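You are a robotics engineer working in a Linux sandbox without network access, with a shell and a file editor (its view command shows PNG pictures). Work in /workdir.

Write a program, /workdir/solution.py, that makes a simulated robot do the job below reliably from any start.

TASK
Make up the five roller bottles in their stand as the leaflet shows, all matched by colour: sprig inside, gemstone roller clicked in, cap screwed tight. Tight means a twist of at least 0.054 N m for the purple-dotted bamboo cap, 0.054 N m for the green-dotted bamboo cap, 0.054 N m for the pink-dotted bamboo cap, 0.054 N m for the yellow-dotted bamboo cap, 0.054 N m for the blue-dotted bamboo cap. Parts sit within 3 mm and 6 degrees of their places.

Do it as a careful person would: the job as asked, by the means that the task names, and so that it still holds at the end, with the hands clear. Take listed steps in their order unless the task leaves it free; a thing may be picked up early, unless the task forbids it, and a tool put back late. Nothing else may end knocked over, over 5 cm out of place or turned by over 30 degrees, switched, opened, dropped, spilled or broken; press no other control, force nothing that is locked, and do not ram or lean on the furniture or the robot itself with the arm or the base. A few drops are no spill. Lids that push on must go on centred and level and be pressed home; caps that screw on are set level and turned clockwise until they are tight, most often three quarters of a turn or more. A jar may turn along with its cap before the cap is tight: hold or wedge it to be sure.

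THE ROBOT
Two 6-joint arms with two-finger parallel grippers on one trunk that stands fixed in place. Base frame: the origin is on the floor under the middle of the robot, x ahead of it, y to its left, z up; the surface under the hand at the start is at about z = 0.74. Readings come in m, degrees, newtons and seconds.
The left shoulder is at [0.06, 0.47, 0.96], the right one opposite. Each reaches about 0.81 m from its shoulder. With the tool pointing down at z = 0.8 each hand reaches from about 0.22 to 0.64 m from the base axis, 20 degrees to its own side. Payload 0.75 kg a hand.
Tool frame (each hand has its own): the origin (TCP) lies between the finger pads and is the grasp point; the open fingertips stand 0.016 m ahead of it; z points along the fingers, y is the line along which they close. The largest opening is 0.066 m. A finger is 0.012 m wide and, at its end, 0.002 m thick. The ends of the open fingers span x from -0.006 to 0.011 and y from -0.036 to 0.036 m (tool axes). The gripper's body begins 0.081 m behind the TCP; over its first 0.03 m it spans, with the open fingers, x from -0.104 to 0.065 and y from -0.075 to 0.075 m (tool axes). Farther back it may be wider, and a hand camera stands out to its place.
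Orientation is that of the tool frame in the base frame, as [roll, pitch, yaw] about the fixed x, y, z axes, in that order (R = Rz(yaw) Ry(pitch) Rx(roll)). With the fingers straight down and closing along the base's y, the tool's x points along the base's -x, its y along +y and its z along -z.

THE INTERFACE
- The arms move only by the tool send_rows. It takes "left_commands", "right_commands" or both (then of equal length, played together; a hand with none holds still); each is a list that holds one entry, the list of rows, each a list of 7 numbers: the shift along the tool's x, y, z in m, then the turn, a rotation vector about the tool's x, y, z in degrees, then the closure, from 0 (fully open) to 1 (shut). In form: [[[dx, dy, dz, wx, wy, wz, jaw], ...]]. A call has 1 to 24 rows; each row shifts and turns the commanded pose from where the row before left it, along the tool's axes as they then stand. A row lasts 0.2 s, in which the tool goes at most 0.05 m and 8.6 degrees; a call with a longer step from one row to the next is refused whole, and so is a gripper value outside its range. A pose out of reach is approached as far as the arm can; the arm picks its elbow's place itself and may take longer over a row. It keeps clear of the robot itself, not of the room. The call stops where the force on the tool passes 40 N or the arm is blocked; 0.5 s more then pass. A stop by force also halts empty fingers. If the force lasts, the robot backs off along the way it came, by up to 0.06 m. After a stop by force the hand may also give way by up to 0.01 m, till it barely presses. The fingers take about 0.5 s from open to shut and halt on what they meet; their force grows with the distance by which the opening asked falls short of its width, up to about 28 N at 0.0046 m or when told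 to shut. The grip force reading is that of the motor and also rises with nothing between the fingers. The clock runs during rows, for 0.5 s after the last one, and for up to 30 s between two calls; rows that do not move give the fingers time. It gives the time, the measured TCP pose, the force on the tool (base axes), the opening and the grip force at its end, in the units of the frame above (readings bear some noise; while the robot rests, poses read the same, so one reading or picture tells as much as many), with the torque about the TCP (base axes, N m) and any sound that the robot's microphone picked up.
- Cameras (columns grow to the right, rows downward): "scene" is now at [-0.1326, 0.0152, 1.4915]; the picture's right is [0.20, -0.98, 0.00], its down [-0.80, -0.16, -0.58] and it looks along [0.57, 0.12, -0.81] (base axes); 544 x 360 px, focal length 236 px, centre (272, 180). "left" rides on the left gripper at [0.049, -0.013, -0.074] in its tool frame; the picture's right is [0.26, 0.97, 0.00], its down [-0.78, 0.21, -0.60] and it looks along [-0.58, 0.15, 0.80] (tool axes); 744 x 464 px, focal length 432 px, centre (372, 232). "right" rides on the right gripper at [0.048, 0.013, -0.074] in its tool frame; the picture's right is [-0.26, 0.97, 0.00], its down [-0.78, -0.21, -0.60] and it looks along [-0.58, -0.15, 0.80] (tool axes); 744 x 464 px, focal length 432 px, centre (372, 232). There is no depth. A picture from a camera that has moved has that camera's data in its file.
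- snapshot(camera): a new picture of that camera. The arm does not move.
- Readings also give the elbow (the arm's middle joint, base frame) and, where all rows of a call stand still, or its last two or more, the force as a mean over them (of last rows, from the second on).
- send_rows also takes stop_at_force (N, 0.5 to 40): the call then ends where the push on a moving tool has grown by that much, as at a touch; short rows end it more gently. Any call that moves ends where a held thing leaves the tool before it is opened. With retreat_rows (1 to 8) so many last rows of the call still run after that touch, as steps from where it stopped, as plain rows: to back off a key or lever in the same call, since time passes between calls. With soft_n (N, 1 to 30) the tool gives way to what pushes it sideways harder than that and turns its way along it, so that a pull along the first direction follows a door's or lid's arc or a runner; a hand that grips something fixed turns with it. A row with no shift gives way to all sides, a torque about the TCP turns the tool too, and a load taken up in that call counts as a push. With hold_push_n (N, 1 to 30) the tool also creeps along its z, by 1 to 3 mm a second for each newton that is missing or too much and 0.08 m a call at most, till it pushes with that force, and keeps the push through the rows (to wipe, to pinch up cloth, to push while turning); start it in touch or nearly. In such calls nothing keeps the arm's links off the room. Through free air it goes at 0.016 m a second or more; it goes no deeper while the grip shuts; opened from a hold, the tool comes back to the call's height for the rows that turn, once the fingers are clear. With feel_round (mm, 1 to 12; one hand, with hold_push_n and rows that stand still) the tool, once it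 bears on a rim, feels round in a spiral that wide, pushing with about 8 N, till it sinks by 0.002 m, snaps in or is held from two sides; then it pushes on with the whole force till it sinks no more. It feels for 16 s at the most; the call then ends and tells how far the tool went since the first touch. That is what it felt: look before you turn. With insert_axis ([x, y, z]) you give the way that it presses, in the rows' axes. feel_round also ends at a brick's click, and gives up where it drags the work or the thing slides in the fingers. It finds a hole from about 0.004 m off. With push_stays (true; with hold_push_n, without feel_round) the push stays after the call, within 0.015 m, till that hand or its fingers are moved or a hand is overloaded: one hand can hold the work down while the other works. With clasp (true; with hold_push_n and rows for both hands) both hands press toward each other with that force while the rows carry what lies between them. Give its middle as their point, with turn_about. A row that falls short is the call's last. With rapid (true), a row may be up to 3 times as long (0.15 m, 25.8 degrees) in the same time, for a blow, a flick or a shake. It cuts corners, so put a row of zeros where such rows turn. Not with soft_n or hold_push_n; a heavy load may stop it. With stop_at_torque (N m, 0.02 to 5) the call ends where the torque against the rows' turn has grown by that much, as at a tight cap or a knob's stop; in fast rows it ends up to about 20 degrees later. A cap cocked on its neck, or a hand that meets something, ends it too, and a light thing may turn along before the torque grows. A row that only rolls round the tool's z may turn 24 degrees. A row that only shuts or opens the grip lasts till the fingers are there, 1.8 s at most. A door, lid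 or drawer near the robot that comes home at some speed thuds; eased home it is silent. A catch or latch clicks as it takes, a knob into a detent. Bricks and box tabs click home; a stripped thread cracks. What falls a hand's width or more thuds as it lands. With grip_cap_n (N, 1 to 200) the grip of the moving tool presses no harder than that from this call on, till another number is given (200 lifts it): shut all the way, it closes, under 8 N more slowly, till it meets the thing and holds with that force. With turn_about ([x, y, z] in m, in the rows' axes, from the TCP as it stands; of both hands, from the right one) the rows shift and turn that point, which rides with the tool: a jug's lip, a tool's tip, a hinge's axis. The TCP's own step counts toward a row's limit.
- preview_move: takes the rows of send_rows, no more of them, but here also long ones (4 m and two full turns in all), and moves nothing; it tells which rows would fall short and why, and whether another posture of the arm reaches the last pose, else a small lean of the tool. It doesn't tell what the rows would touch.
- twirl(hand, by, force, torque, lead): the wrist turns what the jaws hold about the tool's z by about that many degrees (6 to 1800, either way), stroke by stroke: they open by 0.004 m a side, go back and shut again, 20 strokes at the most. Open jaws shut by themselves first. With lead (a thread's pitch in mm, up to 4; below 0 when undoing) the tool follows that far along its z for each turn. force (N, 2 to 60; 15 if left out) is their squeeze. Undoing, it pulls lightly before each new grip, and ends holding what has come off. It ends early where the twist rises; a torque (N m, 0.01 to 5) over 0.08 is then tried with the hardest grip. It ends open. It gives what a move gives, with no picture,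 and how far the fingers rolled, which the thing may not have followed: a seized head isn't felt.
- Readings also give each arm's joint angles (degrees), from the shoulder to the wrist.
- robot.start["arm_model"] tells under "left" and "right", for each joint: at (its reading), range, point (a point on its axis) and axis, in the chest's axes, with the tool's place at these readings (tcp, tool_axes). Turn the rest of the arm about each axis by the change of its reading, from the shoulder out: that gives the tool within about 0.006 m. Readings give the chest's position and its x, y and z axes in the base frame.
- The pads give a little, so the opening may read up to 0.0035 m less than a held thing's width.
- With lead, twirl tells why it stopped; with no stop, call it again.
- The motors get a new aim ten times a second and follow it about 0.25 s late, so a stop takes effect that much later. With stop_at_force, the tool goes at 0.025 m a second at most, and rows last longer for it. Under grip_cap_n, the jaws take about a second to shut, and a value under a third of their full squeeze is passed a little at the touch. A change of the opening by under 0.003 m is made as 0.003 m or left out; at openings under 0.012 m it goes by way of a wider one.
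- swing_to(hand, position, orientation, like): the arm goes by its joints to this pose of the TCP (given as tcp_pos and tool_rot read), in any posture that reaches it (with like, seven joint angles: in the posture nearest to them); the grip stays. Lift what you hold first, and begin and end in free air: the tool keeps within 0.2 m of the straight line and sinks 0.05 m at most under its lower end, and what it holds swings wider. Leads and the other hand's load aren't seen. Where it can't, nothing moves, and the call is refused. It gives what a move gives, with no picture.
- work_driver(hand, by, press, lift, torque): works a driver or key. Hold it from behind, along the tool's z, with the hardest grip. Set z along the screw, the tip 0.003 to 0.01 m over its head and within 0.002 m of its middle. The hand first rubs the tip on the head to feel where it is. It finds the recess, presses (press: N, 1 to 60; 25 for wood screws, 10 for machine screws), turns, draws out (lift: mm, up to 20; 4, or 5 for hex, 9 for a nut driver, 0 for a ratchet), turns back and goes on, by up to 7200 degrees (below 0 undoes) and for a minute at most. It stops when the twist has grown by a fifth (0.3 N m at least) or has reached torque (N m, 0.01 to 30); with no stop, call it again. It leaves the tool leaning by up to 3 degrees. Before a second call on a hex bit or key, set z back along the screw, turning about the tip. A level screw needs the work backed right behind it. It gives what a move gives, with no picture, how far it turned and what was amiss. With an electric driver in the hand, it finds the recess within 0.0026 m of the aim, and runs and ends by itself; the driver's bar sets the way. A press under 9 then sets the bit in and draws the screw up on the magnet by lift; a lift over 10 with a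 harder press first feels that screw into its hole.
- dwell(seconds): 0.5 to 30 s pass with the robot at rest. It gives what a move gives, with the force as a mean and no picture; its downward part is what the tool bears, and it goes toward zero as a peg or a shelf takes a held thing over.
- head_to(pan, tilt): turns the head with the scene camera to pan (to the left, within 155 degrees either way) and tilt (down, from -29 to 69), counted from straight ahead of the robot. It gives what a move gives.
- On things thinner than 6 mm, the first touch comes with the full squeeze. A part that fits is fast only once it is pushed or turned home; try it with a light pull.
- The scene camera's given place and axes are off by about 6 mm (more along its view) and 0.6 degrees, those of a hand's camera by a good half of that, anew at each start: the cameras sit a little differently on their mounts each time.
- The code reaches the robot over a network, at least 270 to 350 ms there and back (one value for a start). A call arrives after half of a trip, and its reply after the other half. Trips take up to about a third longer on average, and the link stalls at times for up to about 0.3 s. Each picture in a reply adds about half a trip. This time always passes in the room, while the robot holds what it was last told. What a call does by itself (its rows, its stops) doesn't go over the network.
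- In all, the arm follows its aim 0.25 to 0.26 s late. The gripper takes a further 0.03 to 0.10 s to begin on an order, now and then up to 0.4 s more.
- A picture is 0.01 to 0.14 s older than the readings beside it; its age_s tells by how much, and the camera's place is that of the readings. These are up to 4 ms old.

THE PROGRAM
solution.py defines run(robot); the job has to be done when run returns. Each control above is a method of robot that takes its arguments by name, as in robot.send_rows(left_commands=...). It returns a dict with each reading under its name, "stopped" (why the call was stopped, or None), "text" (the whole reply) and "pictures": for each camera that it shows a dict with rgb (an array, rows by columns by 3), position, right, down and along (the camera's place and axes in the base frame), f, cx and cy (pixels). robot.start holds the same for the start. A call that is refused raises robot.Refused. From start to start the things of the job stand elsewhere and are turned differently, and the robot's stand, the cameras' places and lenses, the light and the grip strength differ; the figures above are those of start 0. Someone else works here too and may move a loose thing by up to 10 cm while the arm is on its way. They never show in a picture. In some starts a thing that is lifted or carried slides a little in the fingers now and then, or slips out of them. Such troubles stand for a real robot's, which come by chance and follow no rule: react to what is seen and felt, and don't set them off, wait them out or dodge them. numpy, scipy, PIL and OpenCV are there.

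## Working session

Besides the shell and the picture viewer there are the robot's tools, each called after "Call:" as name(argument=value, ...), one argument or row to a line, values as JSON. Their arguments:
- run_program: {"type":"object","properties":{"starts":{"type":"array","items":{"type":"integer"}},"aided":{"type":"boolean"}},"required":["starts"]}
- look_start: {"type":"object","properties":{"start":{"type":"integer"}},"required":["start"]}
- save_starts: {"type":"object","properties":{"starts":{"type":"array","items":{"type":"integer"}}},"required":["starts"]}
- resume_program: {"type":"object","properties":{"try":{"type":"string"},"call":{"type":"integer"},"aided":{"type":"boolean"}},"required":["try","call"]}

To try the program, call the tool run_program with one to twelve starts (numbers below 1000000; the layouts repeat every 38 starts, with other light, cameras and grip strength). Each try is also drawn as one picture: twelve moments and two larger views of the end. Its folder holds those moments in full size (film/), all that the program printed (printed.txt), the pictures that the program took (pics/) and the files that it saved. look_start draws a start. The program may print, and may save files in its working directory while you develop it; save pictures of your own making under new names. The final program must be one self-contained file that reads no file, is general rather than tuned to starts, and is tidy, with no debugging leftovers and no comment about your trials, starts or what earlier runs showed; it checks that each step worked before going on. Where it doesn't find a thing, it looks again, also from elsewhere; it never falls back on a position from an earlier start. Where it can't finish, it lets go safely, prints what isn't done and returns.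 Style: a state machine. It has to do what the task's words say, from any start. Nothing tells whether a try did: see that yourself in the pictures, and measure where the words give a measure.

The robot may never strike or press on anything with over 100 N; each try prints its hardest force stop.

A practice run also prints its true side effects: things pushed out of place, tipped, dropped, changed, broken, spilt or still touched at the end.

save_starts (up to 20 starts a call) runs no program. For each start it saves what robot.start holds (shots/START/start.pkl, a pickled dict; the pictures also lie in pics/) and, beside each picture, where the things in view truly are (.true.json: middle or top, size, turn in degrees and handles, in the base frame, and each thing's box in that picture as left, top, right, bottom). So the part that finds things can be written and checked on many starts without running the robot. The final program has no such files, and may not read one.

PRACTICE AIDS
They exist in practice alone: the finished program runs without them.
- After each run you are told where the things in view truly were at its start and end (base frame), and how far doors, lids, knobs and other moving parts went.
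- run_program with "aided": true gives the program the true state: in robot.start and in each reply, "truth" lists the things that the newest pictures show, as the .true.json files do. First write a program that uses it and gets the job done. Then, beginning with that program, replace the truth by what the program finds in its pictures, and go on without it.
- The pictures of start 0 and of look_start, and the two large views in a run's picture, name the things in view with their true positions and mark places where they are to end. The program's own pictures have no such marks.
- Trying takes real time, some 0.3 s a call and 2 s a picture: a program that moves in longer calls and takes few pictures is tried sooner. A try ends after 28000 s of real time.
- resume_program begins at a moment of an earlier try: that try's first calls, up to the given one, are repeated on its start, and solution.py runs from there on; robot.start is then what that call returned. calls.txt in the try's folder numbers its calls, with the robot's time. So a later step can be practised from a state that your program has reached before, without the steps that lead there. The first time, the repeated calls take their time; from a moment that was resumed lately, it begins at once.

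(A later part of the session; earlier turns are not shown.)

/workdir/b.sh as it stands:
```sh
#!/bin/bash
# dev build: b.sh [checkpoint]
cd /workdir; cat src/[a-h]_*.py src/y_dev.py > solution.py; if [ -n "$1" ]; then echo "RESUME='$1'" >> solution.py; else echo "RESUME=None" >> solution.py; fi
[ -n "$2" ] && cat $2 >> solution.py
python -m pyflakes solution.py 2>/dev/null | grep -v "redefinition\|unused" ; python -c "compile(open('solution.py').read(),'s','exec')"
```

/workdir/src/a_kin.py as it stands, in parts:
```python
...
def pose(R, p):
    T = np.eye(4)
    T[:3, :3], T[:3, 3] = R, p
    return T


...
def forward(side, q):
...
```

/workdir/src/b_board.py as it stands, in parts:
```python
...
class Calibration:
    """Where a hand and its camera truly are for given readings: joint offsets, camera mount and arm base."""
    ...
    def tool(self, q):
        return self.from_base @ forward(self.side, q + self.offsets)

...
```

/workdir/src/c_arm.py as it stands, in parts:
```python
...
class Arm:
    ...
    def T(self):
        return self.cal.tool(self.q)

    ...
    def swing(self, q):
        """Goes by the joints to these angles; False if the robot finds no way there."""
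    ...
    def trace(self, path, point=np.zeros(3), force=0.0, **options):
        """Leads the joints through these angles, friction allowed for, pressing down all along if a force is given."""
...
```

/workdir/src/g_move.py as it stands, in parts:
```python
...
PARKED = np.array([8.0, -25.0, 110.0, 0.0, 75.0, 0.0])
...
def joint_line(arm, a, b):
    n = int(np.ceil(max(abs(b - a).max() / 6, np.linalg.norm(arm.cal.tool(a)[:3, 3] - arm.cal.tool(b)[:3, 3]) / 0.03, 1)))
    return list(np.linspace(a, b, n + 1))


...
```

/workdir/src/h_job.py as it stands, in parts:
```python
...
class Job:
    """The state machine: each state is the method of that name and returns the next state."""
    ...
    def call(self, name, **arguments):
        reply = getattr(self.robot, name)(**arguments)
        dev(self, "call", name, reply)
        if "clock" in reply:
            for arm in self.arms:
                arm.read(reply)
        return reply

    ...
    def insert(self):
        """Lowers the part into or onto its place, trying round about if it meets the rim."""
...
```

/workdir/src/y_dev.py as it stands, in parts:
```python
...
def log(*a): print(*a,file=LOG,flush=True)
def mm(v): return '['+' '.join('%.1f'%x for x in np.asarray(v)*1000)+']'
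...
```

```bash
cd /workdir; cat src/h_job.py src/y_dev.py
```

```text
# ---------------------------------------------------------------- the job

WORK_AREA = ((-0.21, -0.41), (0.23, 0.43))
ORDER = (BOTTLE, SPRIG, ROLLER, CAP)
LEAST_MATCH = {BOTTLE: 0.3, SPRIG: 0.3, ROLLER: 0.53, CAP: 0.42}
SQUEEZE = {BOTTLE: 200, SPRIG: 5, ROLLER: 200, CAP: 200}
MOUTH = {BOTTLE: STAND_TOP, SPRIG: NECK_TOP, ROLLER: NECK_TOP, CAP: NECK_TOP + 0.014}
ENTERED = {BOTTLE: STAND_TOP - 0.003, SPRIG: NECK_TOP - 0.026, ROLLER: NECK_TOP - 0.003, CAP: NECK_TOP - 0.003}
FEELING = {kind: [0 * UP] + [level(heading) * radius for radius in radii for heading in np.array([0, 180, 90, 270]) + 30000 * radius]
           for kind, radii in ((BOTTLE, [0.002]), (SPRIG, []), (ROLLER, [0.0012, 0.0024]), (CAP, [0.0012, 0.0024]))}
CAP_HOME, THREAD_TURN, TIGHT_TWIST, SCREW_PUSH = 0.082, 500.0, 0.065, 11.0
MOST_FAILURES = 8

State = enum.Enum("State", "CALIBRATE SURVEY CHOOSE LOCATE PLAN PICK SET_DOWN INSERT PRESS VERIFY SCREW INSPECT RECOVER FINISH DONE")


class Job:
    """The state machine: each state is the method of that name and returns the next state."""

    def __init__(self, robot):
        self.robot, self.world = robot, World()
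        self.arms = [Arm(self, side) for side in ("left", "right")]
        self.arm = self.thing = self.held = self.way = self.picture = None
        self.failures, self.shunned, self.tight, self.given_up = collections.Counter(), [], set(), set()
        self.surveys, self.putting_back, self.inspections = 0, False, 0

    def run(self, state=State.CALIBRATE):
        while state is not State.DONE:
            dev(self, "state", state)
            try:
                state = getattr(self, state.name.lower())()
            except (Trouble, self.robot.Refused) as trouble:
                print(f"{state.name.lower()} ({self.thing}): {trouble}")
                dev(self, "trouble", trouble)
                self.failures[str(self.thing)] += 1
                hopeless = state is State.FINISH or sum(self.failures.values()) > 10 * MOST_FAILURES
                state = State.RECOVER if not hopeless else State.DONE if state is State.FINISH else State.FINISH

    # ------------------------------------------------------------ helpers

    def call(self, name, **arguments):
        reply = getattr(self.robot, name)(**arguments)
        dev(self, "call", name, reply)
        if "clock" in reply:
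            for arm in self.arms:
                arm.read(reply)
        return reply

    def use(self, arm):
        """Makes this the working arm and sends the other out of the way."""
        for other in self.arms:
            if other is not arm and abs(other.q - PARKED).max() > 5:
                travel(other, self.world.room(), PARKED)
        self.arm = arm

    def nearest_arm(self, point):
        return min(self.arms, key=lambda arm: np.linalg.norm(point - arm.cal.shoulder))

    def watch(self, target, wish, without=()):
        """A close picture of a target, by the working arm if that can see it well."""
        room = self.world.room()
        for arm in sorted(self.arms, key=lambda arm: np.linalg.norm(target - arm.cal.shoulder) - 0.08 * (arm is self.arm)):
            q = viewpoint(arm, room, self.world.room(without), target, wish)
            if q is not None:
                self.use(arm)
                arm.open()
                travel(arm, room, q)
                return arm.look()
        raise Trouble("no place to look from")

    def watch_slot(self, colour, height, back):
        """A close picture of a place in the stand from that side; it also tells where the stand and its bottle are now."""
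        target = apply(self.world.stand, [HOLE_X, SLOT_Y[colour], height])
        picture = self.watch(target, lambda way: 4 * np.linalg.norm(way - unit(back)), [(kind.name, colour) for kind in ORDER])
        stand, count = fit_stand(self.world.stand, [picture], fine=False)
        dev(self, "stand", stand, count)
        if count == 0:
            raise Trouble("the stand isn't where it was")
        self.world.stand = stand
        bottle, match = still_there(self.world.seat(BOTTLE, colour), [picture])
        dev(self, "seen", bottle, match)
        if match < LEAST_MATCH[BOTTLE] or np.linalg.norm(bottle.centre - self.world.seat(BOTTLE, colour).centre) > 0.003:
            return picture, None
        return picture, bottle

    def height_on(self, bottle, kind, picture):
        """The height of the foot of a roller or cap on its bottle, and how well it matches there."""
        guesses = [standing(kind, bottle.colour, bottle.centre, height) for height in np.arange(0.08, 0.1, 0.001)]
        thing = max(guesses, key=Sight([picture], guesses[8], fine=False).score)
        thing = Sight([picture], thing).fit(thing, [UP, unit(np.cross(UP, thing.centre - picture.T[:3, 3]))])
        match = Sight([picture], thing, fine=False).match(thing)
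        dev(self, "seen", thing, match)
        return thing.foot[2], match

    def carry(self, goal, like):
        """Takes the held part over a pose, sees how it sits in the fingers, and gives the tool's pose for the goal."""
        arm = self.arm
        travel(arm, self.world.room(), arm.joints(moved(carrying(self.held, goal, like.T), 0.012 * UP), like.q), self.held)
        self.picture = arm.look()
        if arm.width < self.way.pick.grasp.width - 0.006:
            raise Trouble("it slipped out of the fingers")
        held, match = in_hand(self.held, self.picture)
        dev(self, "held", held, match)
        if match > 0.3 and not self.way.pick.grasp.ends and held.kind in (ROLLER, CAP):
            self.held = held
        return carrying(self.held, goal, like.T)

    def let_go(self, gap, away):
        arm = self.arm
        arm.open(arm.width + 2 * gap)
        self.held = None
        arm.glide(0.012 * unit(away[:3, 3] - arm.T[:3, 3]))
        arm.trace([arm.q, *column(arm, arm.q, arm.T[2, 3] + 0.03)[1:]])

    # ------------------------------------------------------------ states

    def calibrate(self):
        for arm in self.arms:
            if not arm.swing(PARKED):
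                raise Trouble("an arm can't get out of the head's view")
        for pan, tilt in (0, 50), (15, 55), (-15, 45), (0, 60):
            self.call("head_to", pan=pan, tilt=tilt)
            board, match = find_board(Picture(self.call("snapshot", camera="scene")["pictures"]["scene"]))
            dev(self, "board", board, match)
            if match > 0.4:
                for arm in self.arms:
                    arm.cal = Calibration(arm.side, board, arm.mount)
                return State.SURVEY
        print("The work board doesn't show; nothing is done.")
        return State.DONE

    def survey(self):
        """Looks the whole work area over, which also calibrates the arms, and notes where everything is."""
        world, pictures = self.world, []
        shift = level(100 * self.surveys) * 0.03 * (self.surveys > 0)
        self.surveys += 1
        for arm in sorted(self.arms, key=lambda arm: arm is not self.arm):
            self.use(arm)
            arm.open()
            taken = []
            for q in survey_postures(arm, shift):
                travel(arm, world.room(), q)
                taken.append(arm.look())
            if len(arm.cal.views) < 6:
                raise Trouble("too little of the board's grid showed")
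            pictures += [arm.placed(picture) for picture in taken]
        world.leaflet = find_leaflet(pictures) or world.leaflet
        world.stand = find_stand(pictures, WORK_AREA)
        if world.stand is None:
            raise Trouble("the stand doesn't show")
        world.loose = []
        for kind in ORDER:
            missing = [colour for colour in COLOURS if (kind.name, colour) not in world.made]
            if kind in (BOTTLE, SPRIG):
                found = [pair for colour in missing for pair in search(kind, colour, pictures, WORK_AREA, 3)[:1]]
            else:
                found = search(kind, None, pictures, WORK_AREA, 16)[:len(missing) + 1] if missing else []
            for thing, match in found:
                thing.colour = thing.colour or colour_of(thing, pictures)
                dev(self, "seen", thing, match)
                if match > LEAST_MATCH[kind]:
                    world.loose.append(thing)
        return State.CHOOSE

    def choose(self):
        """The leaflet's order: all bottles, all sprigs, all rollers, all caps; of each, the hardest to reach first."""
        world = self.world
        for kind in ORDER:
            for colour in COLOURS:
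                if self.failures[f"{colour} {kind.name}"] >= MOST_FAILURES:
                    self.given_up.add(colour)
                if kind is CAP and (CAP.name, colour) in world.made and colour not in self.tight | self.given_up:
                    self.thing = world.in_stand(CAP, colour)
                    return State.SCREW
            wanted = [colour for colour in COLOURS if (kind.name, colour) not in world.made and colour not in self.given_up]
            if not wanted:
                continue
            things = [thing for thing in world.loose if thing.kind is kind and thing.colour in wanted + [None]]
            things = [thing for thing in things if self.failures[str(thing)] < MOST_FAILURES]
            if not things:
                self.failures.update(2 * [f"{colour} {kind.name}" for colour in wanted])
                return State.SURVEY

            def reach(thing):
                seat = world.seat(kind, thing.colour).centre
                return np.linalg.norm(seat - (self.arms[0] if kind is BOTTLE else self.nearest_arm(seat)).cal.shoulder)

            self.thing = min(things, key=lambda thing: (self.failures[str(thing)], -reach(thing) if thing.colour else -9))
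            return State.LOCATE
        self.thing = None
        return State.INSPECT

    def locate(self):
        """Takes a close look at the chosen part, and a second from elsewhere if it isn't just as expected."""
        old, kind = self.thing, self.thing.kind
        target = old.at(kind.length / 2 + kind.mark)
        best = unit(UP + 0.7 * old.axis) if old.colour is None else UP if old.lies else None
        self.picture = self.watch(target, lambda way: 4 * (abs(way[2] - 0.75) if best is None else np.linalg.norm(way - best)), [old])
        pictures = [self.picture]
        thing, match = still_there(old, pictures)
        thing.colour = thing.colour or colour_of(thing, pictures)
        dev(self, "seen", thing, match)
        if match < LEAST_MATCH[kind] or np.linalg.norm(thing.foot - old.foot) > 0.0025 or self.failures[str(old)]:
            first = unit(self.picture.T[:3, 3] - target)
            pictures.append(self.watch(target, lambda way: 8 * abs(np.linalg.norm(way - first) - 0.7), [old]))
            others = [other for other in self.world.loose if other is not old]
            found = [refined(thing, pictures)] + search(kind, old.colour, pictures, (target[:2] - 0.04, target[:2] + 0.04), 3)
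            found = [pair for pair in found if all(np.linalg.norm(pair[0].centre - other.centre) > 0.008 for other in others)]
            thing, match = max(found, key=lambda pair: pair[1], default=(thing, 0.0))
            thing.colour = colour_of(thing, pictures) or old.colour if kind in (ROLLER, CAP) else old.colour
            dev(self, "seen", thing, match)
        self.world.loose.remove(old)
        if match < LEAST_MATCH[kind]:
            self.failures[str(old)] += 1
            return State.SURVEY
        self.world.loose.append(thing)
        self.thing = thing
        return State.CHOOSE if thing.colour != old.colour else State.PLAN

    def plan(self):
        self.way = Planner(self.world, self.arms, self.thing, self.shunned).plan()
        dev(self, "plan", self.way)
        if self.way is None:
            raise Trouble("there is no way to take it")
        return State.PICK

    def pick(self):
        pick, thing = self.way.pick, self.thing
        arm, grasp = pick.arm, pick.grasp
        self.use(arm)
        arm.open(pick.opening)
        travel(arm, self.world.room(), arm.joints(backed(pick.T), pick.q))
        picture = arm.look()
        if views_of(thing, [picture]):
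            seen, match = still_there(thing, [picture])
            dev(self, "seen", seen, match)
            if match < 0.6 * LEAST_MATCH[thing.kind] and not self.failures[str(thing)]:
                raise Trouble("it isn't where it was")
            seen, match = still_there(thing, [picture, self.picture])
            dev(self, "seen", seen, match)
            if match > LEAST_MATCH[thing.kind]:
                thing.centre, thing.axis = seen.centre, seen.axis
        self.shunned.append((arm.side, pick.q))
        close_in(arm, grasp.on(thing, pick.spin), grasp.point)
        arm.shut(SQUEEZE[thing.kind])
        dev(self, "gripped")
        if not -0.0045 < arm.width - grasp.width < 0.003:
            raise Trouble("the fingers closed on something else")
        self.held, self.putting_back = between_pads(thing.carried(inverse(arm.T)), grasp), False
        self.world.loose.remove(thing)
        dev(self, "lifted")
        arm.glide(UP * (0.026 if thing.kind is SPRIG else 0.012))
        dev(self, "lifted")
        self.shunned.pop()
        return State.INSERT if self.way.final else State.SET_DOWN

    def set_down(self):
        arm, goal, put = self.arm, self.way.goal, self.way.put
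        T = self.carry(Thing(goal.kind, goal.colour, goal.centre + 0.015 * UP, goal.axis), put)
        arm.line(moved(T, -0.006 * UP), 0.01)
        descend(arm, self.held.centre, goal.centre - 0.001 * UP, goal.centre[2] + 0.004, TOUCH)
        arm.press(arm.q, self.held.centre, 0)
        self.thing = Thing(goal.kind, goal.colour, np.r_[apply(arm.T, self.held.centre)[:2], goal.centre[2]], goal.axis)
        self.world.loose.append(self.thing)
        self.let_go((put.opening - put.grasp.width) / 2, backed(arm.T))
        self.failures[f"moving {self.thing}"] += 0.25
        return State.LOCATE if self.failures[f"moving {self.thing}"] < 1 else State.CHOOSE

    def entry(self, seat):
        """The pose in which a part comes to the mouth. A bottle finds its hole best leaning away from the arm."""
        arm, kind = self.arm, seat.kind
        outward, room = unit((seat.centre - arm.cal.shoulder) * [1, 1, 0]), self.world.room()
        for tilt in (9, 6, 3, 0) if kind is BOTTLE else (0,):
            axis = unit(UP + outward * np.tan(np.radians(tilt)))
            foot = np.r_[seat.centre[:2], MOUTH[kind]] - outward * 0.0013 * (tilt > 0)
            entry = Thing(kind, seat.colour, foot + axis * kind.length / 2, axis)
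            T = carrying(self.held, entry, self.way.put.T)
            q = posture(arm, moved(T, 0.024 * UP))[1]
            if q is not None and q[2] > 32 and room.for_hand(arm, moved(T, -0.005 * UP), arm.width)[0] > 0.003:
                break
        return entry

    def insert(self):
        """Lowers the part into or onto its place, trying round about if it meets the rim."""
        arm, kind, colour = self.arm, self.thing.kind, self.thing.colour
        seat = self.world.seat(kind, colour)
        entry = self.entry(seat)
        T = self.carry(entry.carried(moved(np.eye(4), 0.012 * UP)), self.way.put)
        dev(self, "target", seat, entry)
        for offset in FEELING[kind]:
            arm.line(moved(T, offset), 0.006)
            over = np.r_[entry.foot[:2], 0] + offset
            if kind is BOTTLE:
                height = descend(arm, self.held.foot, over + (STAND_TOP - 0.005) * UP, STAND_TOP, 5.5, entry.axis[2] < 0.9999)
            elif kind is SPRIG:
                height = descend(arm, self.held.foot, over + seat.foot[2] * UP, seat.foot[2] + 0.002, TOUCH)
            else:
                height = descend(arm, self.held.foot, over + (seat.foot[2] - 0.001) * UP, MOUTH[kind], 5.5)
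            dev(self, "lowered", offset, height)
            if height < ENTERED[kind]:
                break
            arm.glide(entry.axis * (MOUTH[kind] + 0.012 - height))
        else:
            raise Trouble("it doesn't go in")
        if kind in (ROLLER, CAP):
            return State.PRESS
        if kind is BOTTLE:
            arm.line(carrying(self.held, standing(kind, colour, seat.centre, 0.016), arm.T), 0.004)
            height = descend(arm, self.held.foot, seat.foot, STAND_TOP, 6.5)
            dev(self, "lowered", offset, height)
            if height > HOLE_FLOOR + 0.008:
                raise Trouble("it doesn't go down")
        arm.press(arm.q, self.held.foot, 0)
        dev(self, "lifted")
        self.world.made[kind.name, colour] = seat.carried(inverse(self.world.stand))
        self.let_go(0.003, moved(arm.T, UP))
        return State.VERIFY

    def press(self):
        """Presses a roller until it clicks, or a cap onto the start of its thread."""
        arm, kind, foot = self.arm, self.thing.kind, self.held.foot
        self.world.made[kind.name, self.thing.colour] = self.world.seat(kind, self.thing.colour).carried(inverse(self.world.stand))
        self.held, q = None, arm.q
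        for force in (4, 8, 11, 14, 17, 20, 24, 28) if kind is ROLLER else (3, 6):
            text = arm.press(q, foot, force)["text"]
            dev(self, "pressed", force, foot)
            if "snap" in text or "click" in text:
                break
        arm.press(arm.q, foot, 0)
        self.let_go(0.003, moved(arm.T, UP))
        return State.VERIFY

    def verify(self):
        """Looks at the part in its place."""
        world, kind, colour = self.world, self.thing.kind, self.thing.colour
        picture, bottle = self.watch_slot(colour, 0.06, (-1, 0, 0.8))
        placed = bottle is not None
        if placed and kind in (ROLLER, CAP):
            height, match = self.height_on(bottle, kind, picture)
            placed = match > 0.3 and height < FOOT_LEVEL[kind.name] + 0.004
        if not placed:
            del world.made[kind.name, colour]
            self.failures[str(self.thing)] += 1
            return State.SURVEY
        return State.CHOOSE

    def screw(self):
        """Turns a cap stroke by stroke, pressing its bottle into the stand, until the twist has risen twice running."""
        colour, world = self.thing.colour, self.world
        room = world.room(without=[(kind.name, colour) for kind in ORDER])
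        cap = standing(CAP, colour, world.in_stand(BOTTLE, colour).centre, CAP_HOME + 0.002)
        (_, grasp, path), arm = max(((stroke_for(arm, room, cap), arm) for arm in self.arms), key=lambda pair: pair[0][0])
        dev(self, "stroke", arm, grasp, path)
        if len(path) < 3:
            raise Trouble("there is no room to turn it")
        self.use(arm)
        first = arm.cal.tool(path[0])
        arm.open(grasp.width + 0.008)
        travel(arm, world.room(), arm.joints(backed(first), path[0]))
        close_in(arm, first, grasp.point)
        turned, rises = 0.0, 0
        while rises < 2 and turned < 1300:
            arm.shut(SQUEEZE[CAP])
            if abs(arm.width - grasp.width) > 0.004:
                raise Trouble("the fingers closed on something else")
            start, push = arm.T, SCREW_PUSH + 2 * (turned > THREAD_TURN + 250)
            arm.press(arm.q, grasp.point, push)
            stopped = arm.trace(path, grasp.point, push, stop_at_torque=TIGHT_TWIST)["stopped"]
            angle = -rotvec(arm.T[:3, :3] @ start[:3, :3].T)[2] % 360
            angle = angle if angle < 300 else 0.0
            turned += max(angle, 20.0)
            dev(self, "turned", angle, stopped, grasp.point)
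            rises += bool(stopped) and turned > THREAD_TURN
            arm.press(arm.q, grasp.point, 0)
            arm.open(grasp.width + 0.008)
            if rises < 2:
                arm.trace([arm.q] + path[:int(angle / 8) + 1][::-1])
                arm.place(grasp.point, apply(first, grasp.point), 0.0008, 0.0015, 4)
        self.let_go(0.0, moved(arm.T, UP))
        picture, bottle = self.watch_slot(colour, 0.08, (-1, 0, 0.6))
        if rises < 2 or bottle is None or self.height_on(bottle, CAP, picture)[0] > CAP_HOME + 0.002:
            raise Trouble("the cap isn't tight")
        self.tight.add(colour)
        return State.CHOOSE

    def inspect(self):
        return State.FINISH

    def recover(self):
        """Puts back what the hand still holds, gets it clear, and looks anew."""
        arm = self.arm
        if arm is None:
            return State.CALIBRATE
        lost = self.held is not None and arm.width < self.way.pick.grasp.width - 0.006
        if self.held is not None and not lost and not self.putting_back:
            self.putting_back, self.way = True, self.way._replace(put=self.way.pick, goal=self.thing, final=False)
            return State.SET_DOWN
        lost = self.held is not None
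        self.let_go(0.004, backed(arm.T))
        return State.SURVEY if lost or self.thing is None or self.world.stand is None else State.CHOOSE

    def finish(self):
        self.use(None)
        for colour in COLOURS:
            missing = [kind.name for kind in ORDER if (kind.name, colour) not in self.world.made]
            if missing or colour not in self.tight:
                print(f"Not done, {colour}: " + (", ".join(missing) + " not in place" if missing else "cap not known to be tight"))
        return State.DONE


def run(robot):
    Job(robot).run()

import pickle,time,os,traceback
np.set_printoptions(precision=1,suppress=True,linewidth=220)
LOG=open('log.txt','w')
NAMES=dict(purple=('lavender','amethyst','purple'),green=('rosemary','jade','green'),pink=('heather','rose q','pink'),yellow=('goldenrod','citrine','yellow'),blue=('cornflower','lapis','blue-d'))
BUDGET,TIME=2600,6000
class D: state='';tr=[];n=0;truth={};origin=None;pics=0;meta=[];t0=time.time()
def log(*a): print(*a,file=LOG,flush=True)
def mm(v): return '['+' '.join('%.1f'%x for x in np.asarray(v)*1000)+']'
def true_of(kind,colour,near=None):
    c=[(k,t) for k,t in D.truth.items() if any(k.startswith(NAMES[c_]) for c_ in ([colour] if colour else NAMES)) and (kind.name if kind is not ROLLER else 'ball') in k]
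    if not c or D.origin is None: return None
    o=[(np.array(t['centre'])-D.origin,t['yaw'],t['tilt'],t['n'],k) for k,t in c]
    return min(o,key=lambda x:np.linalg.norm(x[0]-near) if near is not None else 0)
def vs(t):
    r=true_of(t.kind,t.colour,t.centre)
    return '' if r is None else ' err %s tilt %s%s%s'%(mm(t.centre-r[0]),r[2],'' if r[3]==D.n else ' (old)','' if t.colour else ' '+r[4][:6])
GLOBALS={id(v):k for k,v in list(globals().items()) if isinstance(v,Kind)}
ALLG=[g for v in GRASPS.values() for l in v for g in l]
def dump(obj,path,robot):
    class P(pickle.Pickler):
        def persistent_id(self,o):
            if o is robot: return 'robot'
            if id(o) in GLOBALS: return 'g:'+GLOBALS[id(o)]
            if isinstance(o,type) and globals().get(o.__name__) is o and o.__module__==Job.__module__: return 'g:'+o.__name__
    with open(path,'wb') as f: P(f).dump(obj)
def load(path,robot):
    class U(pickle.Unpickler):
        def persistent_load(self,i): return robot if i=='robot' else globals()[i[2:]]
    return U(open(path,'rb')).load()
_placed=Arm.look
def _look(self):
    p=_placed(self);j=self.rig
    D.meta.append(dict({k:v for k,v in p.__dict__.items() if k not in('rgb','hidden')},n=D.n,i=D.pics,state=D.state,thing=j.thing and (j.thing.kind.name,j.thing.colour,j.thing.centre,j.thing.axis),held=j.held and (j.held.centre,j.held.axis),stand=j.world.stand,truth={k:t for k,t in D.truth.items() if t['n']==D.n},origin=D.origin))
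    return p
Arm.look=_look
def hs(h): return '%s%s%d/%d%+d q3=%d q5=%d'%(h.arm.side[0],'E' if h.grasp.ends else 'S' if h.grasp.shallow else '',h.grasp.lean,h.grasp.roll//180,h.spin,h.q[2],h.q[4])
def dev(j,what,*a):
    arm=j.arm
    if what=='call':
        D.n+=1;r=a[1];D.pics+=a[0]=='snapshot'
        for t in r.get('truth') or []:
            o=D.truth.get(t['name'])
            if o and D.origin is not None and not t['name'].startswith(('candle','drip')) and np.linalg.norm(np.array(o['centre'])-t['centre'])>0.003 and not (j.thing and j.thing.colour and t['name'].startswith(NAMES[j.thing.colour]) and (j.thing.kind.name if j.thing.kind is not ROLLER else 'ball') in t['name'] and D.state not in('LOCATE','PLAN','SURVEY')):
                log(D.n,' MOVED',t['name'],'since',o['n'],mm(np.array(o['centre'])-D.origin),'->',mm(np.array(t['centre'])-D.origin),t['tilt'])
            D.truth[t['name']]=dict(t,n=D.n)
        if D.n>BUDGET or time.time()-D.t0>TIME: raise SystemError('budget')
        if r.get('stopped'): log(D.n,' STOP',r['stopped'][:90])
        elif a[0]!='snapshot':
            for l in r.get('text','').split('\n'):
                if l.strip() and not l.startswith(('left','right','clock','chest','head pan','truth')): log(D.n,' TEXT',l[:200])
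    elif what=='state':
        D.state=a[0].name
        if a[0] is not State.CHOOSE: log(D.n,D.state,j.thing,'t=%d'%(time.time()-D.t0))
        if a[0] in(State.CHOOSE,State.FINISH):
            pic,way,j.picture,j.way=j.picture,j.way,None,None;dump((j,D.n,D.truth,D.origin),'ck_%d.pkl'%D.n,j.robot);j.picture,j.way=pic,way
            pickle.dump(D.meta,open('meta.pkl','wb'))
    elif what=='trouble': log(D.n,' TROUBLE',a[0],'| w %.1f'%(arm.width*1000) if arm else '',mm(arm.T[:3,3]) if arm else '',arm.q if arm else '')
    elif what=='board':
        p=a[0][:3,3];D.origin=np.r_[np.round((p[:2]-[0.425,-0.015])/0.05)*0.05+[0.425,-0.015],0.749];log(' board',mm(p),'%.2f'%a[1])
    elif what=='seen': log(D.n,'  seen',a[0],mm(a[0].centre),a[0].axis*10,'m %.2f'%a[1],vs(a[0]))
    elif what=='stand':
        t=D.truth.get('roller bottle stand');log(D.n,'  stand',mm(a[0][:2,3]),'%.1f'%bearing(a[0][:3,0]),a[1],t and (mm(np.array(t['centre'])-D.origin),t['yaw']+90))
    elif what=='plan': p=a[0];log('  plan',p and ('%.1f'%p.cost,hs(p.pick),'open %.1f'%(p.pick.opening*1000),hs(p.put),mm(p.goal.centre),p.final))
    elif what=='gripped': log(D.n,'  grip w %.1f f %.1f'%(arm.width*1000,arm.squeeze),'miss',mm(arm.T[:3,3]-j.way.pick.grasp.on(j.thing,j.way.pick.spin)[:3,3]))
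    elif what=='held':
        T=j.picture.tool;log(D.n,'  held m %.2f'%a[1],'foot moved',mm(T[:3,:3]@(a[0].foot-j.held.foot)),'turn %.1f'%np.degrees(np.cross(j.held.axis,a[0].axis)[1]),vs(a[0].carried(T)),'prior',vs(j.held.carried(T)))
    elif what=='target':
        t=D.truth.get('roller bottle stand');b=true_of(BOTTLE,a[0].colour)
        log('  entry tilt %.0f q3 %d'%(np.degrees(np.arccos(a[1].axis[2])),arm.q[2]),'seat err',mm((a[0].centre-b[0])[:2]) if b and a[0].kind is not BOTTLE else t and mm(a[0].centre[:2]-apply(pose(rot_z(t['yaw']+90),np.array(t['centre'])-D.origin),[HOLE_X,SLOT_Y[a[0].colour],0])[:2]));D.tr=[]
    elif what=='descend': D.tr.append('%.1f/%.1f/%.0f'%(np.hypot(*a[0][:2])*1000,a[1]*1000,arm.force[2]))
    elif what=='lifted':
        if AIDED:
            p=arm.look();h,m=in_hand(j.held,p);T=p.tool
            log(D.n,'  lifted m %.2f'%m,'foot moved',mm(T[:3,:3]@(h.foot-j.held.foot)),'turn %.1f'%np.degrees(np.cross(j.held.axis,h.axis)[1]),'prior',vs(j.held.carried(T)),'w %.1f'%(arm.width*1000))
    elif what=='lowered': log(D.n,'  lowered',mm(a[0][:2]),'z %.1f'%(a[1]*1000),' '.join(D.tr));D.tr=[]
    elif what=='pressed': log(D.n,'  press',a[0],mm(apply(arm.T,a[1])),arm.force)
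    elif what=='stroke': log('  stroke',a[0].side,a[1] and (a[1].lean,a[1].roll,len(a[2]),a[2][0],a[2][-1]))
    elif what=='turned':
        s=''
        if AIDED:
            j.call('snapshot',camera=arm.side);c,b=(true_of(k,j.thing.colour) for k in(CAP,BOTTLE))
            if c and b: s='cap %s %d bottle %d tilt %d rel %d%s'%(mm(c[0]),c[1],b[1],b[2],(b[1]-c[1])%360,'' if c[3]==b[3]==D.n else ' (old)')
        log(D.n,'  turned %.0f'%a[0],bool(a[1]),mm(apply(arm.T,a[2])),arm.force,'Mz %.2f'%arm.torque[2],s)
def run(robot):
    global AIDED
    AIDED='truth' in robot.start
    try:
        if RESUME:
            j,D.n,D.truth,D.origin=load('/workdir/runs/'+RESUME,robot);j.run(State.CHOOSE)
        else: Job(robot).run()
    except SystemError: log('BUDGET')
    except Exception: log(traceback.format_exc());raise
    finally: pickle.dump(D.meta,open('meta.pkl','wb'));log('END',D.n,'t=%d'%(time.time()-D.t0))
```

```bash
cd /workdir; cat sh.py t33.py; grep -n "isn't tight" runs/031_start*/log.txt | cut -c1-120; grep -n -B22 "isn't tight" runs/031_start0/log.txt | cut -c1-170 | head -60
```

```text
import sys,re
run,a,b=sys.argv[1],int(sys.argv[2]),int(sys.argv[3]);w=int(sys.argv[4]) if len(sys.argv)>4 else 200
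n=0
for l in open(f'runs/{run}/log.txt'):
    m=re.match(r'(\d+) ',l)
    if m: n=int(m[1])
    if a<=n<=b and 'MOVED' not in l: print(re.sub(' +',' ',l.rstrip())[:w])
from dev import *
def metas(run):
    M=pickle.load(open(f'/workdir/runs/{run}/meta.pkl','rb'));out=[]
    fs=sorted((f for f in glob.glob(f"/workdir/runs/{run}/pics/*.png") if not os.path.basename(f).startswith('000_')),key=lambda f:int(os.path.basename(f).split('_')[0]))
    for m in M:
        if m['i']>len(fs): break
        p=mk(m);p.file=fs[m['i']-1];assert p.side in p.file,(p.file,m['i']);out.append(p)
    return out
def loadp(p):
    p.rgb=cv2.imread(p.file)[:,:,::-1].copy();p.hidden=hidden_by_fingers(p);return p
def crop(p,c,half=0.055,size=240):
    """upright view about point c"""
    d=unit(c-p.T[:3,3]);r=unit(np.cross(d,UP));dn=np.cross(d,r)
    a,b=np.meshgrid(np.linspace(-half,half,size)*0.6,np.linspace(-half,half,size*5//3))
    return sample(p.rgb,p.project(c+a[...,None]*r+b[...,None]*dn))[:,:,::-1].copy()
if __name__=='__main__':
  ims=[]
  for run in ('027_start1','027_start5'):
    for p in metas(run):
        if p.thing and p.thing[0]=='sprig' and p.state=='VERIFY':
            loadp(p);im=crop(p,apply(p.stand,[HOLE_X,SLOT_Y[p.thing[1]],0.055]));cv2.putText(im,'%d %s'%(p.n,p.thing[1]),(3,14),0,.5,(0,255,255));ims.append(im)
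            print(run,p.n,p.thing[1],[(k,(np.array(t['centre'])-p.origin)*1000,t['tilt']) for k,t in p.truth.items() if 'sprig' in k and k.startswith(NAMES[p.thing[1]])])
  mont(ims,'v/a.png',5)
runs/031_start0/log.txt:457:1179  TROUBLE the cap isn't tight | w 65.8 [-42.2 -1.0 120.5] [ 60.8  37.8  73.9 -23.3  59.5
runs/031_start0/log.txt:644:1904  TROUBLE the cap isn't tight | w 65.8 [-41.1 -99.2 126.2] [ 67.3  46.8  77.6 -58.   92.
runs/031_start10/log.txt:541:1497  TROUBLE the cap isn't tight | w 66.1 [-38.4 -2.0 124.4] [ 54.8  40.3  68.3 -21.6  60.
runs/031_start10/log.txt:741:2149  TROUBLE the cap isn't tight | w 65.7 [-34.0 92.6 122.3] [ 47.5  27.2  92.1 -23.   47.
runs/031_start2/log.txt:530:1434  TROUBLE the cap isn't tight | w 66.1 [-52.5 -46.7 131.8] [ 68.9  33.3  79.3 -27.6  60.
runs/031_start2/log.txt:563:1574  TROUBLE the cap isn't tight | w 66.1 [-51.8 -48.7 131.4] [ 68.6  32.9  80.1 -27.4  60.
runs/031_start3/log.txt:663:2024  TROUBLE the cap isn't tight | w 65.7 [-48.6 -87.3 124.8] [ 48.4  23.   99.2 -27.6  44.
runs/031_start5/log.txt:689:2002  TROUBLE the cap isn't tight | w 65.8 [-49.2 96.2 124.8] [ 49.8  23.8  97.2 -24.3  43.4
runs/031_start7/log.txt:498:1314  TROUBLE the cap isn't tight | w 65.8 [-51.2 -39.6 126.3] [ 54.8  29.2  88.6 -29.1  48.
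runs/031_start7/log.txt:521:1404  TROUBLE the cap isn't tight | w 65.8 [-49.8 -40.5 126.0] [ 54.8  29.6  88.  -29.5  48.
runs/031_start7/log.txt:543:1478  TROUBLE the cap isn't tight | w 65.8 [-49.9 -42.0 125.5] [ 55.   29.8  87.8 -29.6  48.
runs/031_start7/log.txt:569:1570  TROUBLE the cap isn't tight | w 65.8 [-51.5 -40.7 125.5] [ 54.9  29.3  88.5 -29.3  48.
runs/031_start7/log.txt:595:1657  TROUBLE the cap isn't tight | w 65.8 [-52.5 -39.6 125.6] [ 55.   29.1  89.  -29.7  48.
runs/031_start7/log.txt:628:1767  TROUBLE the cap isn't tight | w 66.1 [-52.9 -39.2 124.5] [ 55.1  29.2  89.1 -30.   48.
runs/031_start7/log.txt:653:1853  TROUBLE the cap isn't tight | w 66.1 [-51.7 -37.5 125.6] [ 54.8  28.9  89.2 -29.6  48.
runs/031_start7/log.txt:674:1930  TROUBLE the cap isn't tight | w 65.8 [-54.7 -37.9 124.3] [ 55.1  28.8  89.6 -29.7  48.
435-1049  MOVED heather sprig since 1003 [45.0 2.0 41.0] -> [46.0 -1.0 41.0] 9
436-1049   stand [40.6 0.1] 0.1 4 ('[40.0 0.0 14.0]', 0.0)
437-1049   seen pink bottle [46.1 0.9 50.0] [ 0.  0. 10.] m 0.67  err [1.1 -0.1 -0.0] tilt 0
438-1049   seen pink cap [46.1 0.9 101.2] [ 0.  0. 10.] m 0.61  err [1.1 -0.1 -0.8] tilt 0
439-1049 SCREW pink cap t=1642
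440-  stroke right (38, 0, 17, array([ 34.9,  54. ,  49.1,  42.6,  72.3, -86.2]), array([ 57.8,  54. ,  49.1, -35.9,  72.3,  87.5]))
441-1065   turned 129 False [43.1 0.2 98.9] [-0.9 -2.9 12.5] Mz 0.09 cap [44.0 0.0 101.0] 83 bottle 46 tilt 1 rel 323
442-1075   turned 129 False [45.4 -0.4 100.1] [-1.2 -3.  12.2] Mz 0.07 cap [45.0 0.0 100.0] -45 bottle 43 tilt 0 rel 88
443-1084   turned 127 False [45.8 0.0 100.5] [-1.9 -3.4 14.1] Mz 0.09 cap [46.0 0.0 99.0] -178 bottle 39 tilt 0 rel 217
444-1093   turned 128 False [46.0 -0.7 101.3] [-0.3 -2.4 13.3] Mz 0.07 cap [45.0 0.0 98.0] 56 bottle 35 tilt 0 rel 339
445-1102   turned 128 False [44.9 0.4 100.9] [-0.8 -3.5 14.6] Mz 0.12 cap [45.0 0.0 97.0] -63 bottle -45 tilt 0 rel 18
446-1111  MOVED heather sprig since 1110 [47.0 1.0 41.0] -> [43.0 -1.0 41.0] 9
447-1115   turned 128 False [44.3 -0.7 99.4] [-1.1 -2.8 16.2] Mz 0.13 cap [44.0 -1.0 97.0] 178 bottle -155 tilt 1 rel 27
448-1126   turned 128 False [45.2 -0.5 99.2] [-0.7 -2.9 17.1] Mz 0.13 cap [44.0 -1.0 97.0] 58 bottle 86 tilt 0 rel 28
449-1134  STOP stopped in row 17 (right hand): the torque grew by the amount asked; the commanded pose is
450-1135   turned 60 True [43.0 -1.3 101.0] [-0.8 -0.5 -0.1] Mz -0.01 cap [42.0 -2.0 98.0] 5 bottle 33 tilt 2 rel 28
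451-1145   turned 128 False [45.7 -0.0 102.2] [-0.7 -3.8 16.6] Mz 0.10 cap [45.0 0.0 97.0] -121 bottle -93 tilt 0 rel 28
452-1156   turned 128 False [43.6 0.1 100.3] [-0.3 -2.5 15.4] Mz 0.13 cap [43.0 0.0 97.0] 117 bottle 145 tilt 0 rel 28
453-1166  MOVED heather sprig since 1155 [42.0 0.0 40.0] -> [46.0 -1.0 40.0] 10
454-1166   turned 128 False [44.7 -0.8 99.8] [-1.5 -3.8 16.6] Mz 0.11 cap [44.0 -1.0 97.0] -2 bottle 26 tilt 0 rel 28
455-1179   stand [40.1 -0.5] -0.1 4 ('[39.0 -1.0 14.0]', 0.0)
456-1179   seen pink bottle [47.0 -0.8 50.0] [ 0.  0. 10.] m 0.64  err [2.0 0.2 -0.0] tilt 0
457:1179  TROUBLE the cap isn't tight | w 65.8 [-42.2 -1.0 120.5] [ 60.8  37.8  73.9 -23.3  59.5  60. ]
--
622-1790   lowered [0.0 0.0] z 86.5 2.2/10.6/0 1.4/4.7/1 0.8/2.8/0 1.0/2.8/-0 0.5/2.1/1 0.7/1.8/0 0.3/1.0/1 0.6/-0.5/1 0.8/-1.5/1 0.9/-3.1/1 0.9/-4.9/0 0.9/-7.4/0 1.0/-9.
623-1790 PRESS blue cap t=3582
624-1791   press 3 [42.8 -92.4 86.3] [0.8 1.2 4.3]
625-1792   press 6 [42.9 -92.7 86.2] [0.9 0.6 8.4]
626-1796 VERIFY blue cap t=3592
627-1800   stand [39.8 0.1] -1.2 3 ('[39.0 0.0 14.0]', -1.0)
628-1800   seen blue bottle [43.7 -92.8 50.0] [ 0.  0. 10.] m 0.58  err [0.7 0.2 -0.0] tilt 0
629-1800   seen blue cap [43.7 -92.7 101.3] [ 0.  0. 10.] m 0.63  err [0.7 0.3 -0.7] tilt 0
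630-1800 SCREW blue cap t=3596
631-  stroke right (14, 0, 22, array([  35.7,   50.8,   48.3,   15.9,   88.8, -117. ]), array([ 44.3,  40. ,  68.6, -10.1,  66.4,  66. ]))
632-1814   turned 169 False [43.6 -92.9 100.4] [-2.2 -2.6 13.8] Mz 0.06 cap [43.0 -93.0 100.0] -1 bottle -163 tilt 0 rel 198
633-1824   turned 168 False [43.2 -92.9 100.3] [-1.3 -3.6 14. ] Mz 0.00 cap [43.0 -93.0 99.0] -177 bottle -168 tilt 0 rel 9
634-1837   turned 169 False [42.4 -93.3 99.7] [-1.5 -2.4 11.1] Mz -0.01 cap [42.0 -93.0 98.0] 15 bottle -170 tilt 0 rel 175
635-1847  MOVED cornflower sprig since 1846 [44.0 -94.0 40.0] -> [41.0 -93.0 40.0] 14
636-1848   turned 167 False [42.6 -91.8 101.7] [-2.9 -3.  13.5] Mz 0.09 cap [42.0 -92.0 97.0] -149 bottle 62 tilt 0 rel 211
637-1857   turned 168 False [41.1 -92.1 97.3] [-2.9 -2.   8.8] Mz 0.05 cap [42.0 -92.0 97.0] 58 bottle -91 tilt 0 rel 211
638-1866  STOP stopped in row 10 (right hand): the torque grew by the amount asked; the commanded pose is
639-1867   turned 137 True [41.3 -93.5 97.2] [1.  0.8 1.9] Mz -0.02 cap [42.0 -93.0 98.0] -82 bottle 129 tilt 1 rel 211
640-1878   turned 168 False [42.0 -92.9 100.7] [-1.9 -3.  14. ] Mz 0.11 cap [41.0 -93.0 97.0] 121 bottle -24 tilt 1 rel 215
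641-1888   turned 168 False [39.6 -92.6 93.6] [-1.2 -1.9  9.3] Mz 0.10 cap [40.0 -93.0 97.0] -32 bottle -177 tilt 1 rel 215
642-1904   stand [39.3 -0.5] -1.6 3 ('[39.0 -1.0 14.0]', -2.0)
643-1904   seen blue bottle [43.5 -93.6 50.0] [ 0.  0. 10.] m 0.60  err [1.5 0.4 -0.0] tilt 0
644:1904  TROUBLE the cap isn't tight | w 65.8 [-41.1 -99.2 126.2] [ 67.3  46.8  77.6 -58.   92.8   6.9]
```

```bash
cd /workdir; grep -h "TROUBLE" runs/031_start*/log.txt | grep -v "isn't tight" | sed 's/  */ /g' | cut -c1-150; ls runs/031_start0 | grep -v "^ck" ; cat src/x19.py | head -50
```

```text
930 TROUBLE it doesn't go in | w 13.0 [39.2 -86.1 130.6] [ 53. 41.7 68.1 -34.8 72.8 -81.4]
901 TROUBLE it isn't where it was | w 23.9 [-137.8 5.8 51.9] [ 56.4 31.9 121.7 8.4 -28.3 -4.5]
1824 TROUBLE the arm didn't get where it was sent | w 22.0 [-95.0 -19.8 140.7] [ 45.2 25.2 104.4 -94.7 -22.4 -7.5]
1909 TROUBLE out of reach | w 21.7 [-111.6 -32.3 47.3] [ 57.6 52.9 56.2 0.3 69.7 -68.9]
1979 TROUBLE the fingers didn't get round the part | w 33.1 [-29.2 -135.9 24.0] [ 61.8 62.1 57.9 -61. 30.6 81.7]
83 TROUBLE stopped in row 5 (left hand): the held thing left the tool; the commanded pose is now the measured one | w 0.0 [110.7 264.5 201.2] [ 15.9 3
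766 TROUBLE it doesn't go in | w 12.8 [34.3 -43.8 120.4] [ 68.3 45. 72.6 -60.3 63.5 -69.8]
1219 TROUBLE the arm didn't get where it was sent | w 21.9 [-133.5 55.9 173.7] [ 62.4 19.9 107.7 73.9 -5.3 -40.4]
353 TROUBLE it doesn't go in | w 4.7 [43.3 -42.1 171.7] [47.6 34.9 68.6 -3.2 52.5 1.3]
721 TROUBLE out of reach | w 13.0 [35.8 -4.8 138.9] [ 59.6 50.7 53.4 -30.9 42.3 -137. ]
766 TROUBLE out of reach | w 13.0 [34.5 -3.4 139.8] [ 59.6 50.9 52.5 -29.4 43. -138.3]
1593 TROUBLE it doesn't go in | w 21.6 [51.5 102.1 143.7] [22.2 43.8 63.5 32.5 89.3 66. ]
1704 TROUBLE it doesn't go in | w 21.6 [51.6 101.9 144.8] [22.1 44. 63. 32.8 90. 65.8]
1801 TROUBLE it doesn't go in | w 21.8 [53.6 101.8 145.8] [22.3 44.7 61.3 32.1 91. 66.7]
1920 TROUBLE it doesn't go in | w 21.6 [52.3 104.8 145.3] [22.1 43.3 63.7 31.9 89.3 65.6]
2029 TROUBLE it doesn't go in | w 21.6 [51.4 101.9 143.0] [22.1 44.1 63.2 32.8 89.7 65.5]
2126 TROUBLE it doesn't go in | w 21.8 [52.8 103.8 146.1] [22.2 43.4 63.2 31.6 89.4 65.4]
2218 TROUBLE it doesn't go in | w 21.6 [53.5 104.1 147.1] [22.2 43.8 62.4 31.6 90.2 65.8]
2308 TROUBLE it doesn't go in | w 21.6 [50.2 102.7 145.4] [22.4 43.1 63.9 31.7 89.1 65.5]
2314 TROUBLE stopped in row 15 (left hand): the arm was blocked; the commanded pose is now the measured one | w 21.6 [-63.5 -54.6 129.4] [ 56.5 22.2 1
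404 TROUBLE the arm didn't get where it was sent | w 4.4 [-71.4 171.2 161.4] [ 37.3 1.4 132.1 -27.3 -0.5 33.5]
451 TROUBLE it doesn't go in | w 3.2 [37.9 -80.6 159.0] [ 43.7 41.8 77. -84.2 -17.3 -97.3]
642 TROUBLE the arm didn't get where it was sent | w 13.3 [-102.7 41.3 196.6] [ 52.1 22.1 93.6 -126.7 -36.2 57.5]
685 TROUBLE the arm didn't get where it was sent | w 12.9 [-112.0 39.8 191.4] [ 52.5 22.4 93.4 -128.3 -38.3 58.8]
725 TROUBLE the arm didn't get where it was sent | w 12.5 [-49.6 -6.1 155.6] [ 54.1 20. 109. -47.8 -0.3 43.5]
34 TROUBLE too little of the board's grid showed | w 66.0 [-147.0 158.5 149.3] [ 43.1 0.5 126.7 16.9 32.7 74.1]
171 TROUBLE the fingers closed on something else | w 17.6 [164.3 218.5 60.9] [ 34.4 55.7 58.4 -48.8 61.2 99.7]
193 TROUBLE stopped in row 9 (left hand): the force on the tool passed its limit at 40 N (the readings are from after the stop); the commanded pose is
214 TROUBLE the fingers closed on something else | w 0.0 [148.1 189.3 61.1] [ 36.4 49.1 71.5 -53.5 48.1 98.5]
286 TROUBLE the stand doesn't show | w 66.0 [-111.0 -198.8 150.1] [ 40.9 9. 114. 15.5 36.2 60.5]
444 TROUBLE it doesn't go in | w 4.9 [43.5 1.8 167.4] [ 44. 15.4 101. -1.4 37.9 3.5]
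993 TROUBLE it isn't where it was | w 24.1 [-21.8 -153.2 58.2] [ 68.6 38.2 96.9 -81.3 22.8 108.9]
calls.txt
film
film.png
log.txt
meta.pkl
pics
printed.txt
solution.py
SQUEEZE[BOTTLE]=200
def descend(arm,point,goal,mouth,straight,tol=0.0006):
    waits=0;tr=[]
    for _ in range(40):
        now=apply(arm.T,point);miss=(goal-now)*[1,1,0];above=now[2]-mouth
        tr.append('%s%.0f'%(mm(np.r_[(now-goal)@BB[:,:2],above]),arm.force[2]))
        if now[2]<goal[2]+0.0008 or arm.force[2]>6.5: break
        if arm.force[2]>TOUCH and straight: arm.bear(point,3.0,rest=0);continue
        if above>0.0045: step=min(above-0.003,0.007)
        elif above>0.0012 and np.linalg.norm(miss)>tol and waits<5: step=0.0003;waits+=1
        else: step=0.0015 if above>-0.002 else 0.003
        arm.glide(miss*(0.9 if above>0.0005 else 0.0)-step*UP,step=0.004,slack=0.0005)
    log('   ',' '.join(tr))
    return now[2]
def _insert(self):
    global BB
    arm, kind, colour = self.arm, self.thing.kind, self.thing.colour
    seat = self.world.seat(kind, colour)
    goal=standing(kind, colour, seat.centre, MOUTH[kind] + 0.012)
    travel(arm, self.world.room(), arm.joints(moved(carrying(self.held, goal, self.way.put.T), 0.012 * UP), self.way.put.q), self.held)
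    u=unit((seat.centre-arm.cal.shoulder)*[1,1,0]);v=np.cross(UP,u);BB=np.array([u,v,UP]).T
    def tr(tag):
        self.call('snapshot',camera=arm.side);r=true_of(BOTTLE,colour);s=D.truth.get('roller bottle stand')
        self.world.stand=pose(rot_z(s['yaw']+90),(np.array(s['centre'])-D.origin)*[1,1,0])
        log(D.n,tag,'| held err',mm((self.held.carried(arm.T).centre-r[0])@BB),'tilt',r[2],'' if r[3]==D.n else 'old','stand',mm(np.array(s['centre'])-D.origin),s['yaw']+90,'' if s['n']==D.n else 'old')
    tr('start')
    trials=[(th,off) for off in [(0,0),(1.8,0),(0,1.8),(-1.8,0),(0,-1.8)] for th in (0,5,10)]
    for th,off in trials+[(5,(0,0))]*3:
        seat = self.world.seat(kind, colour)
        axis=unit(UP+u*np.tan(np.radians(th)));at=np.r_[seat.centre[:2],0]+(u*(off[0]-1.3*(th>0))+v*off[1])/1000
        try: T=carrying(self.held,Thing(kind,colour,at+UP*(MOUTH[kind]+0.012)+axis*0.044,axis),self.way.put.T);arm.line(T,0.006)
        except Trouble as e: log(e);continue
        z=descend(arm,self.held.foot,at+UP*(MOUTH[kind]-0.005),MOUTH[kind],th==0)
        ok=z<MOUTH[kind]-0.003
        tr('RES th %d off %s ok %d q3 %d'%(th,off,ok,arm.q[2]));trials=trials[1:]
        if ok and not trials: break
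        arm.glide(axis*0.012)
    arm.line(carrying(self.held,standing(kind,colour,self.world.seat(kind,colour).centre,0.016),arm.T),0.004)
    descend(arm,self.held.foot,seat.foot,MOUTH[kind],True);tr('bottom')
    self.world.made[kind.name, colour] = seat.carried(inverse(self.world.stand))
    self.let_go(0.003, moved(arm.T, UP))
    return State.VERIFY if colour!='pink' else State.DONE
Job.insert=_insert
Job.recover=lambda self: State.DONE
```

```bash
cd /workdir; cat > src/x20.py <<'EOF'
def run(robot):
    j=Job(robot)
    for a in j.arms: a.cal=Calibration(a.side,pose(np.eye(3),[0.425,-0.015,0.749]),a.mount)
    arm=j.arms[1];j.arm=arm
    def sw(q,tag):
        q=np.array(q,float);T=forward(arm.side,q);ang=Rotation.from_matrix(T[:3,:3]).as_euler('xyz',degrees=True);q0=arm.q.copy()
        try:
            r=j.call('swing_to',hand=arm.side,position=T[:3,3].tolist(),orientation=ang.tolist(),like=np.insert(q,2,0).tolist());arm.aim=q
            log(tag,'ok',q0,'->',q,'got',arm.q,'z',mm(arm.T[:3,3]),r['clock'])
        except robot.Refused as e: log(tag,'REFUSED',q0,'->',q,mm(arm.cal.tool(q)[:3,3]),str(e)[:400])
    def tr(q,tag):
        q=np.array(q,float);q0=arm.q.copy()
        try: arm.trace(joint_line(arm,arm.q,q))
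        except Trouble as e: log(e)
        log(tag,'rows',q0,'->',q,'got',arm.q)
    j.arms[0].swing(PARKED)
    for q4,q6 in ((0,0),(-50,45),(-90,0),(-125,57)):
        A=lambda q5:[52,10,100,q4,q5,q6]
        sw(A(35),'start')
        for span in (14,25,40):
            sw(A(span),' to+');sw(A(-span),' flip%d'%span);sw(A(span),' back%d'%span)
        sw(A(30),' to+');tr(A(-30),' R');tr(A(30),' R')
EOF
./b.sh "" src/x20.py
```

```text
(no output)
```

Call:
run_program(
  starts=[0],
)

```text
start 0: the program ran to its end; ended at 105 s after 53 calls; force stops 0; side effects: none; picture: runs/032_start0/film.png
truly, at the start (base frame, m): lavender roller bottle middle [0.364, 0.353, 0.784], turned 82.0 degrees; rosemary roller bottle middle [0.614, 0.228, 0.784], turned 82.0 degrees; heather roller bottle middle [0.529, 0.145, 0.793], turned 61.0 degrees; goldenrod roller bottle middle [0.408, 0.192, 0.793], turned 128.0 degrees; goldenrod sprig middle [0.35, 0.265, 0.78], turned -90.0 degrees; cornflower roller bottle middle [0.561, 0.19, 0.793], turned 174.0 degrees; amethyst roller ball middle [0.594, -0.289, 0.747], turned -38.0 degrees; purple-dotted bamboo cap middle [0.482, -0.181, 0.761], turned -63.0 degrees; green-dotted bamboo cap middle [0.492, -0.277, 0.761], turned 45.0 degrees; pink-dotted bamboo cap middle [0.408, -0.273, 0.761], turned -25.0 degrees; yellow-dotted bamboo cap middle [0.547, -0.211, 0.761], turned 98.0 degrees; blue-dotted bamboo cap middle [0.39, -0.175, 0.761], turned -153.0 degrees; roller bottle stand middle [0.465, -0.015, 0.763], turned -90.0 degrees; blue work board middle [0.425, -0.015, 0.753], turned -90.0 degrees; candle cup middle [0.53, 0.445, 0.766], turned -90.0 degrees; candle cup middle [0.61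, 0.445, 0.766], turned -90.0 degrees
truly, at the end (base frame, m): lavender roller bottle middle [0.364, 0.353, 0.784], turned 82.0 degrees; rosemary roller bottle middle [0.614, 0.228, 0.784], turned 82.0 degrees; heather roller bottle middle [0.529, 0.145, 0.793], turned 61.0 degrees; goldenrod roller bottle middle [0.408, 0.192, 0.793], turned 128.0 degrees; goldenrod sprig middle [0.35, 0.265, 0.78], turned -90.0 degrees; cornflower roller bottle middle [0.561, 0.19, 0.793], turned 174.0 degrees; purple-dotted bamboo cap middle [0.482, -0.181, 0.761], turned -63.0 degrees; green-dotted bamboo cap middle [0.492, -0.277, 0.761], turned 45.0 degrees; pink-dotted bamboo cap middle [0.408, -0.273, 0.761], turned -25.0 degrees; yellow-dotted bamboo cap middle [0.547, -0.211, 0.761], turned 98.0 degrees; blue-dotted bamboo cap middle [0.39, -0.175, 0.761], turned -153.0 degrees; roller bottle stand middle [0.465, -0.015, 0.763], turned -90.0 degrees; candle cup middle [0.53, 0.445, 0.766], turned -90.0 degrees; cream candle middle [0.52, 0.598, 0.799], turned -90.0 degrees; blue work board middle [0.425, -0.015, 0.753], turned -90.0 degrees; drip dish middle [0.53, 0.52, 0.756], turned -90.0 degrees
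```

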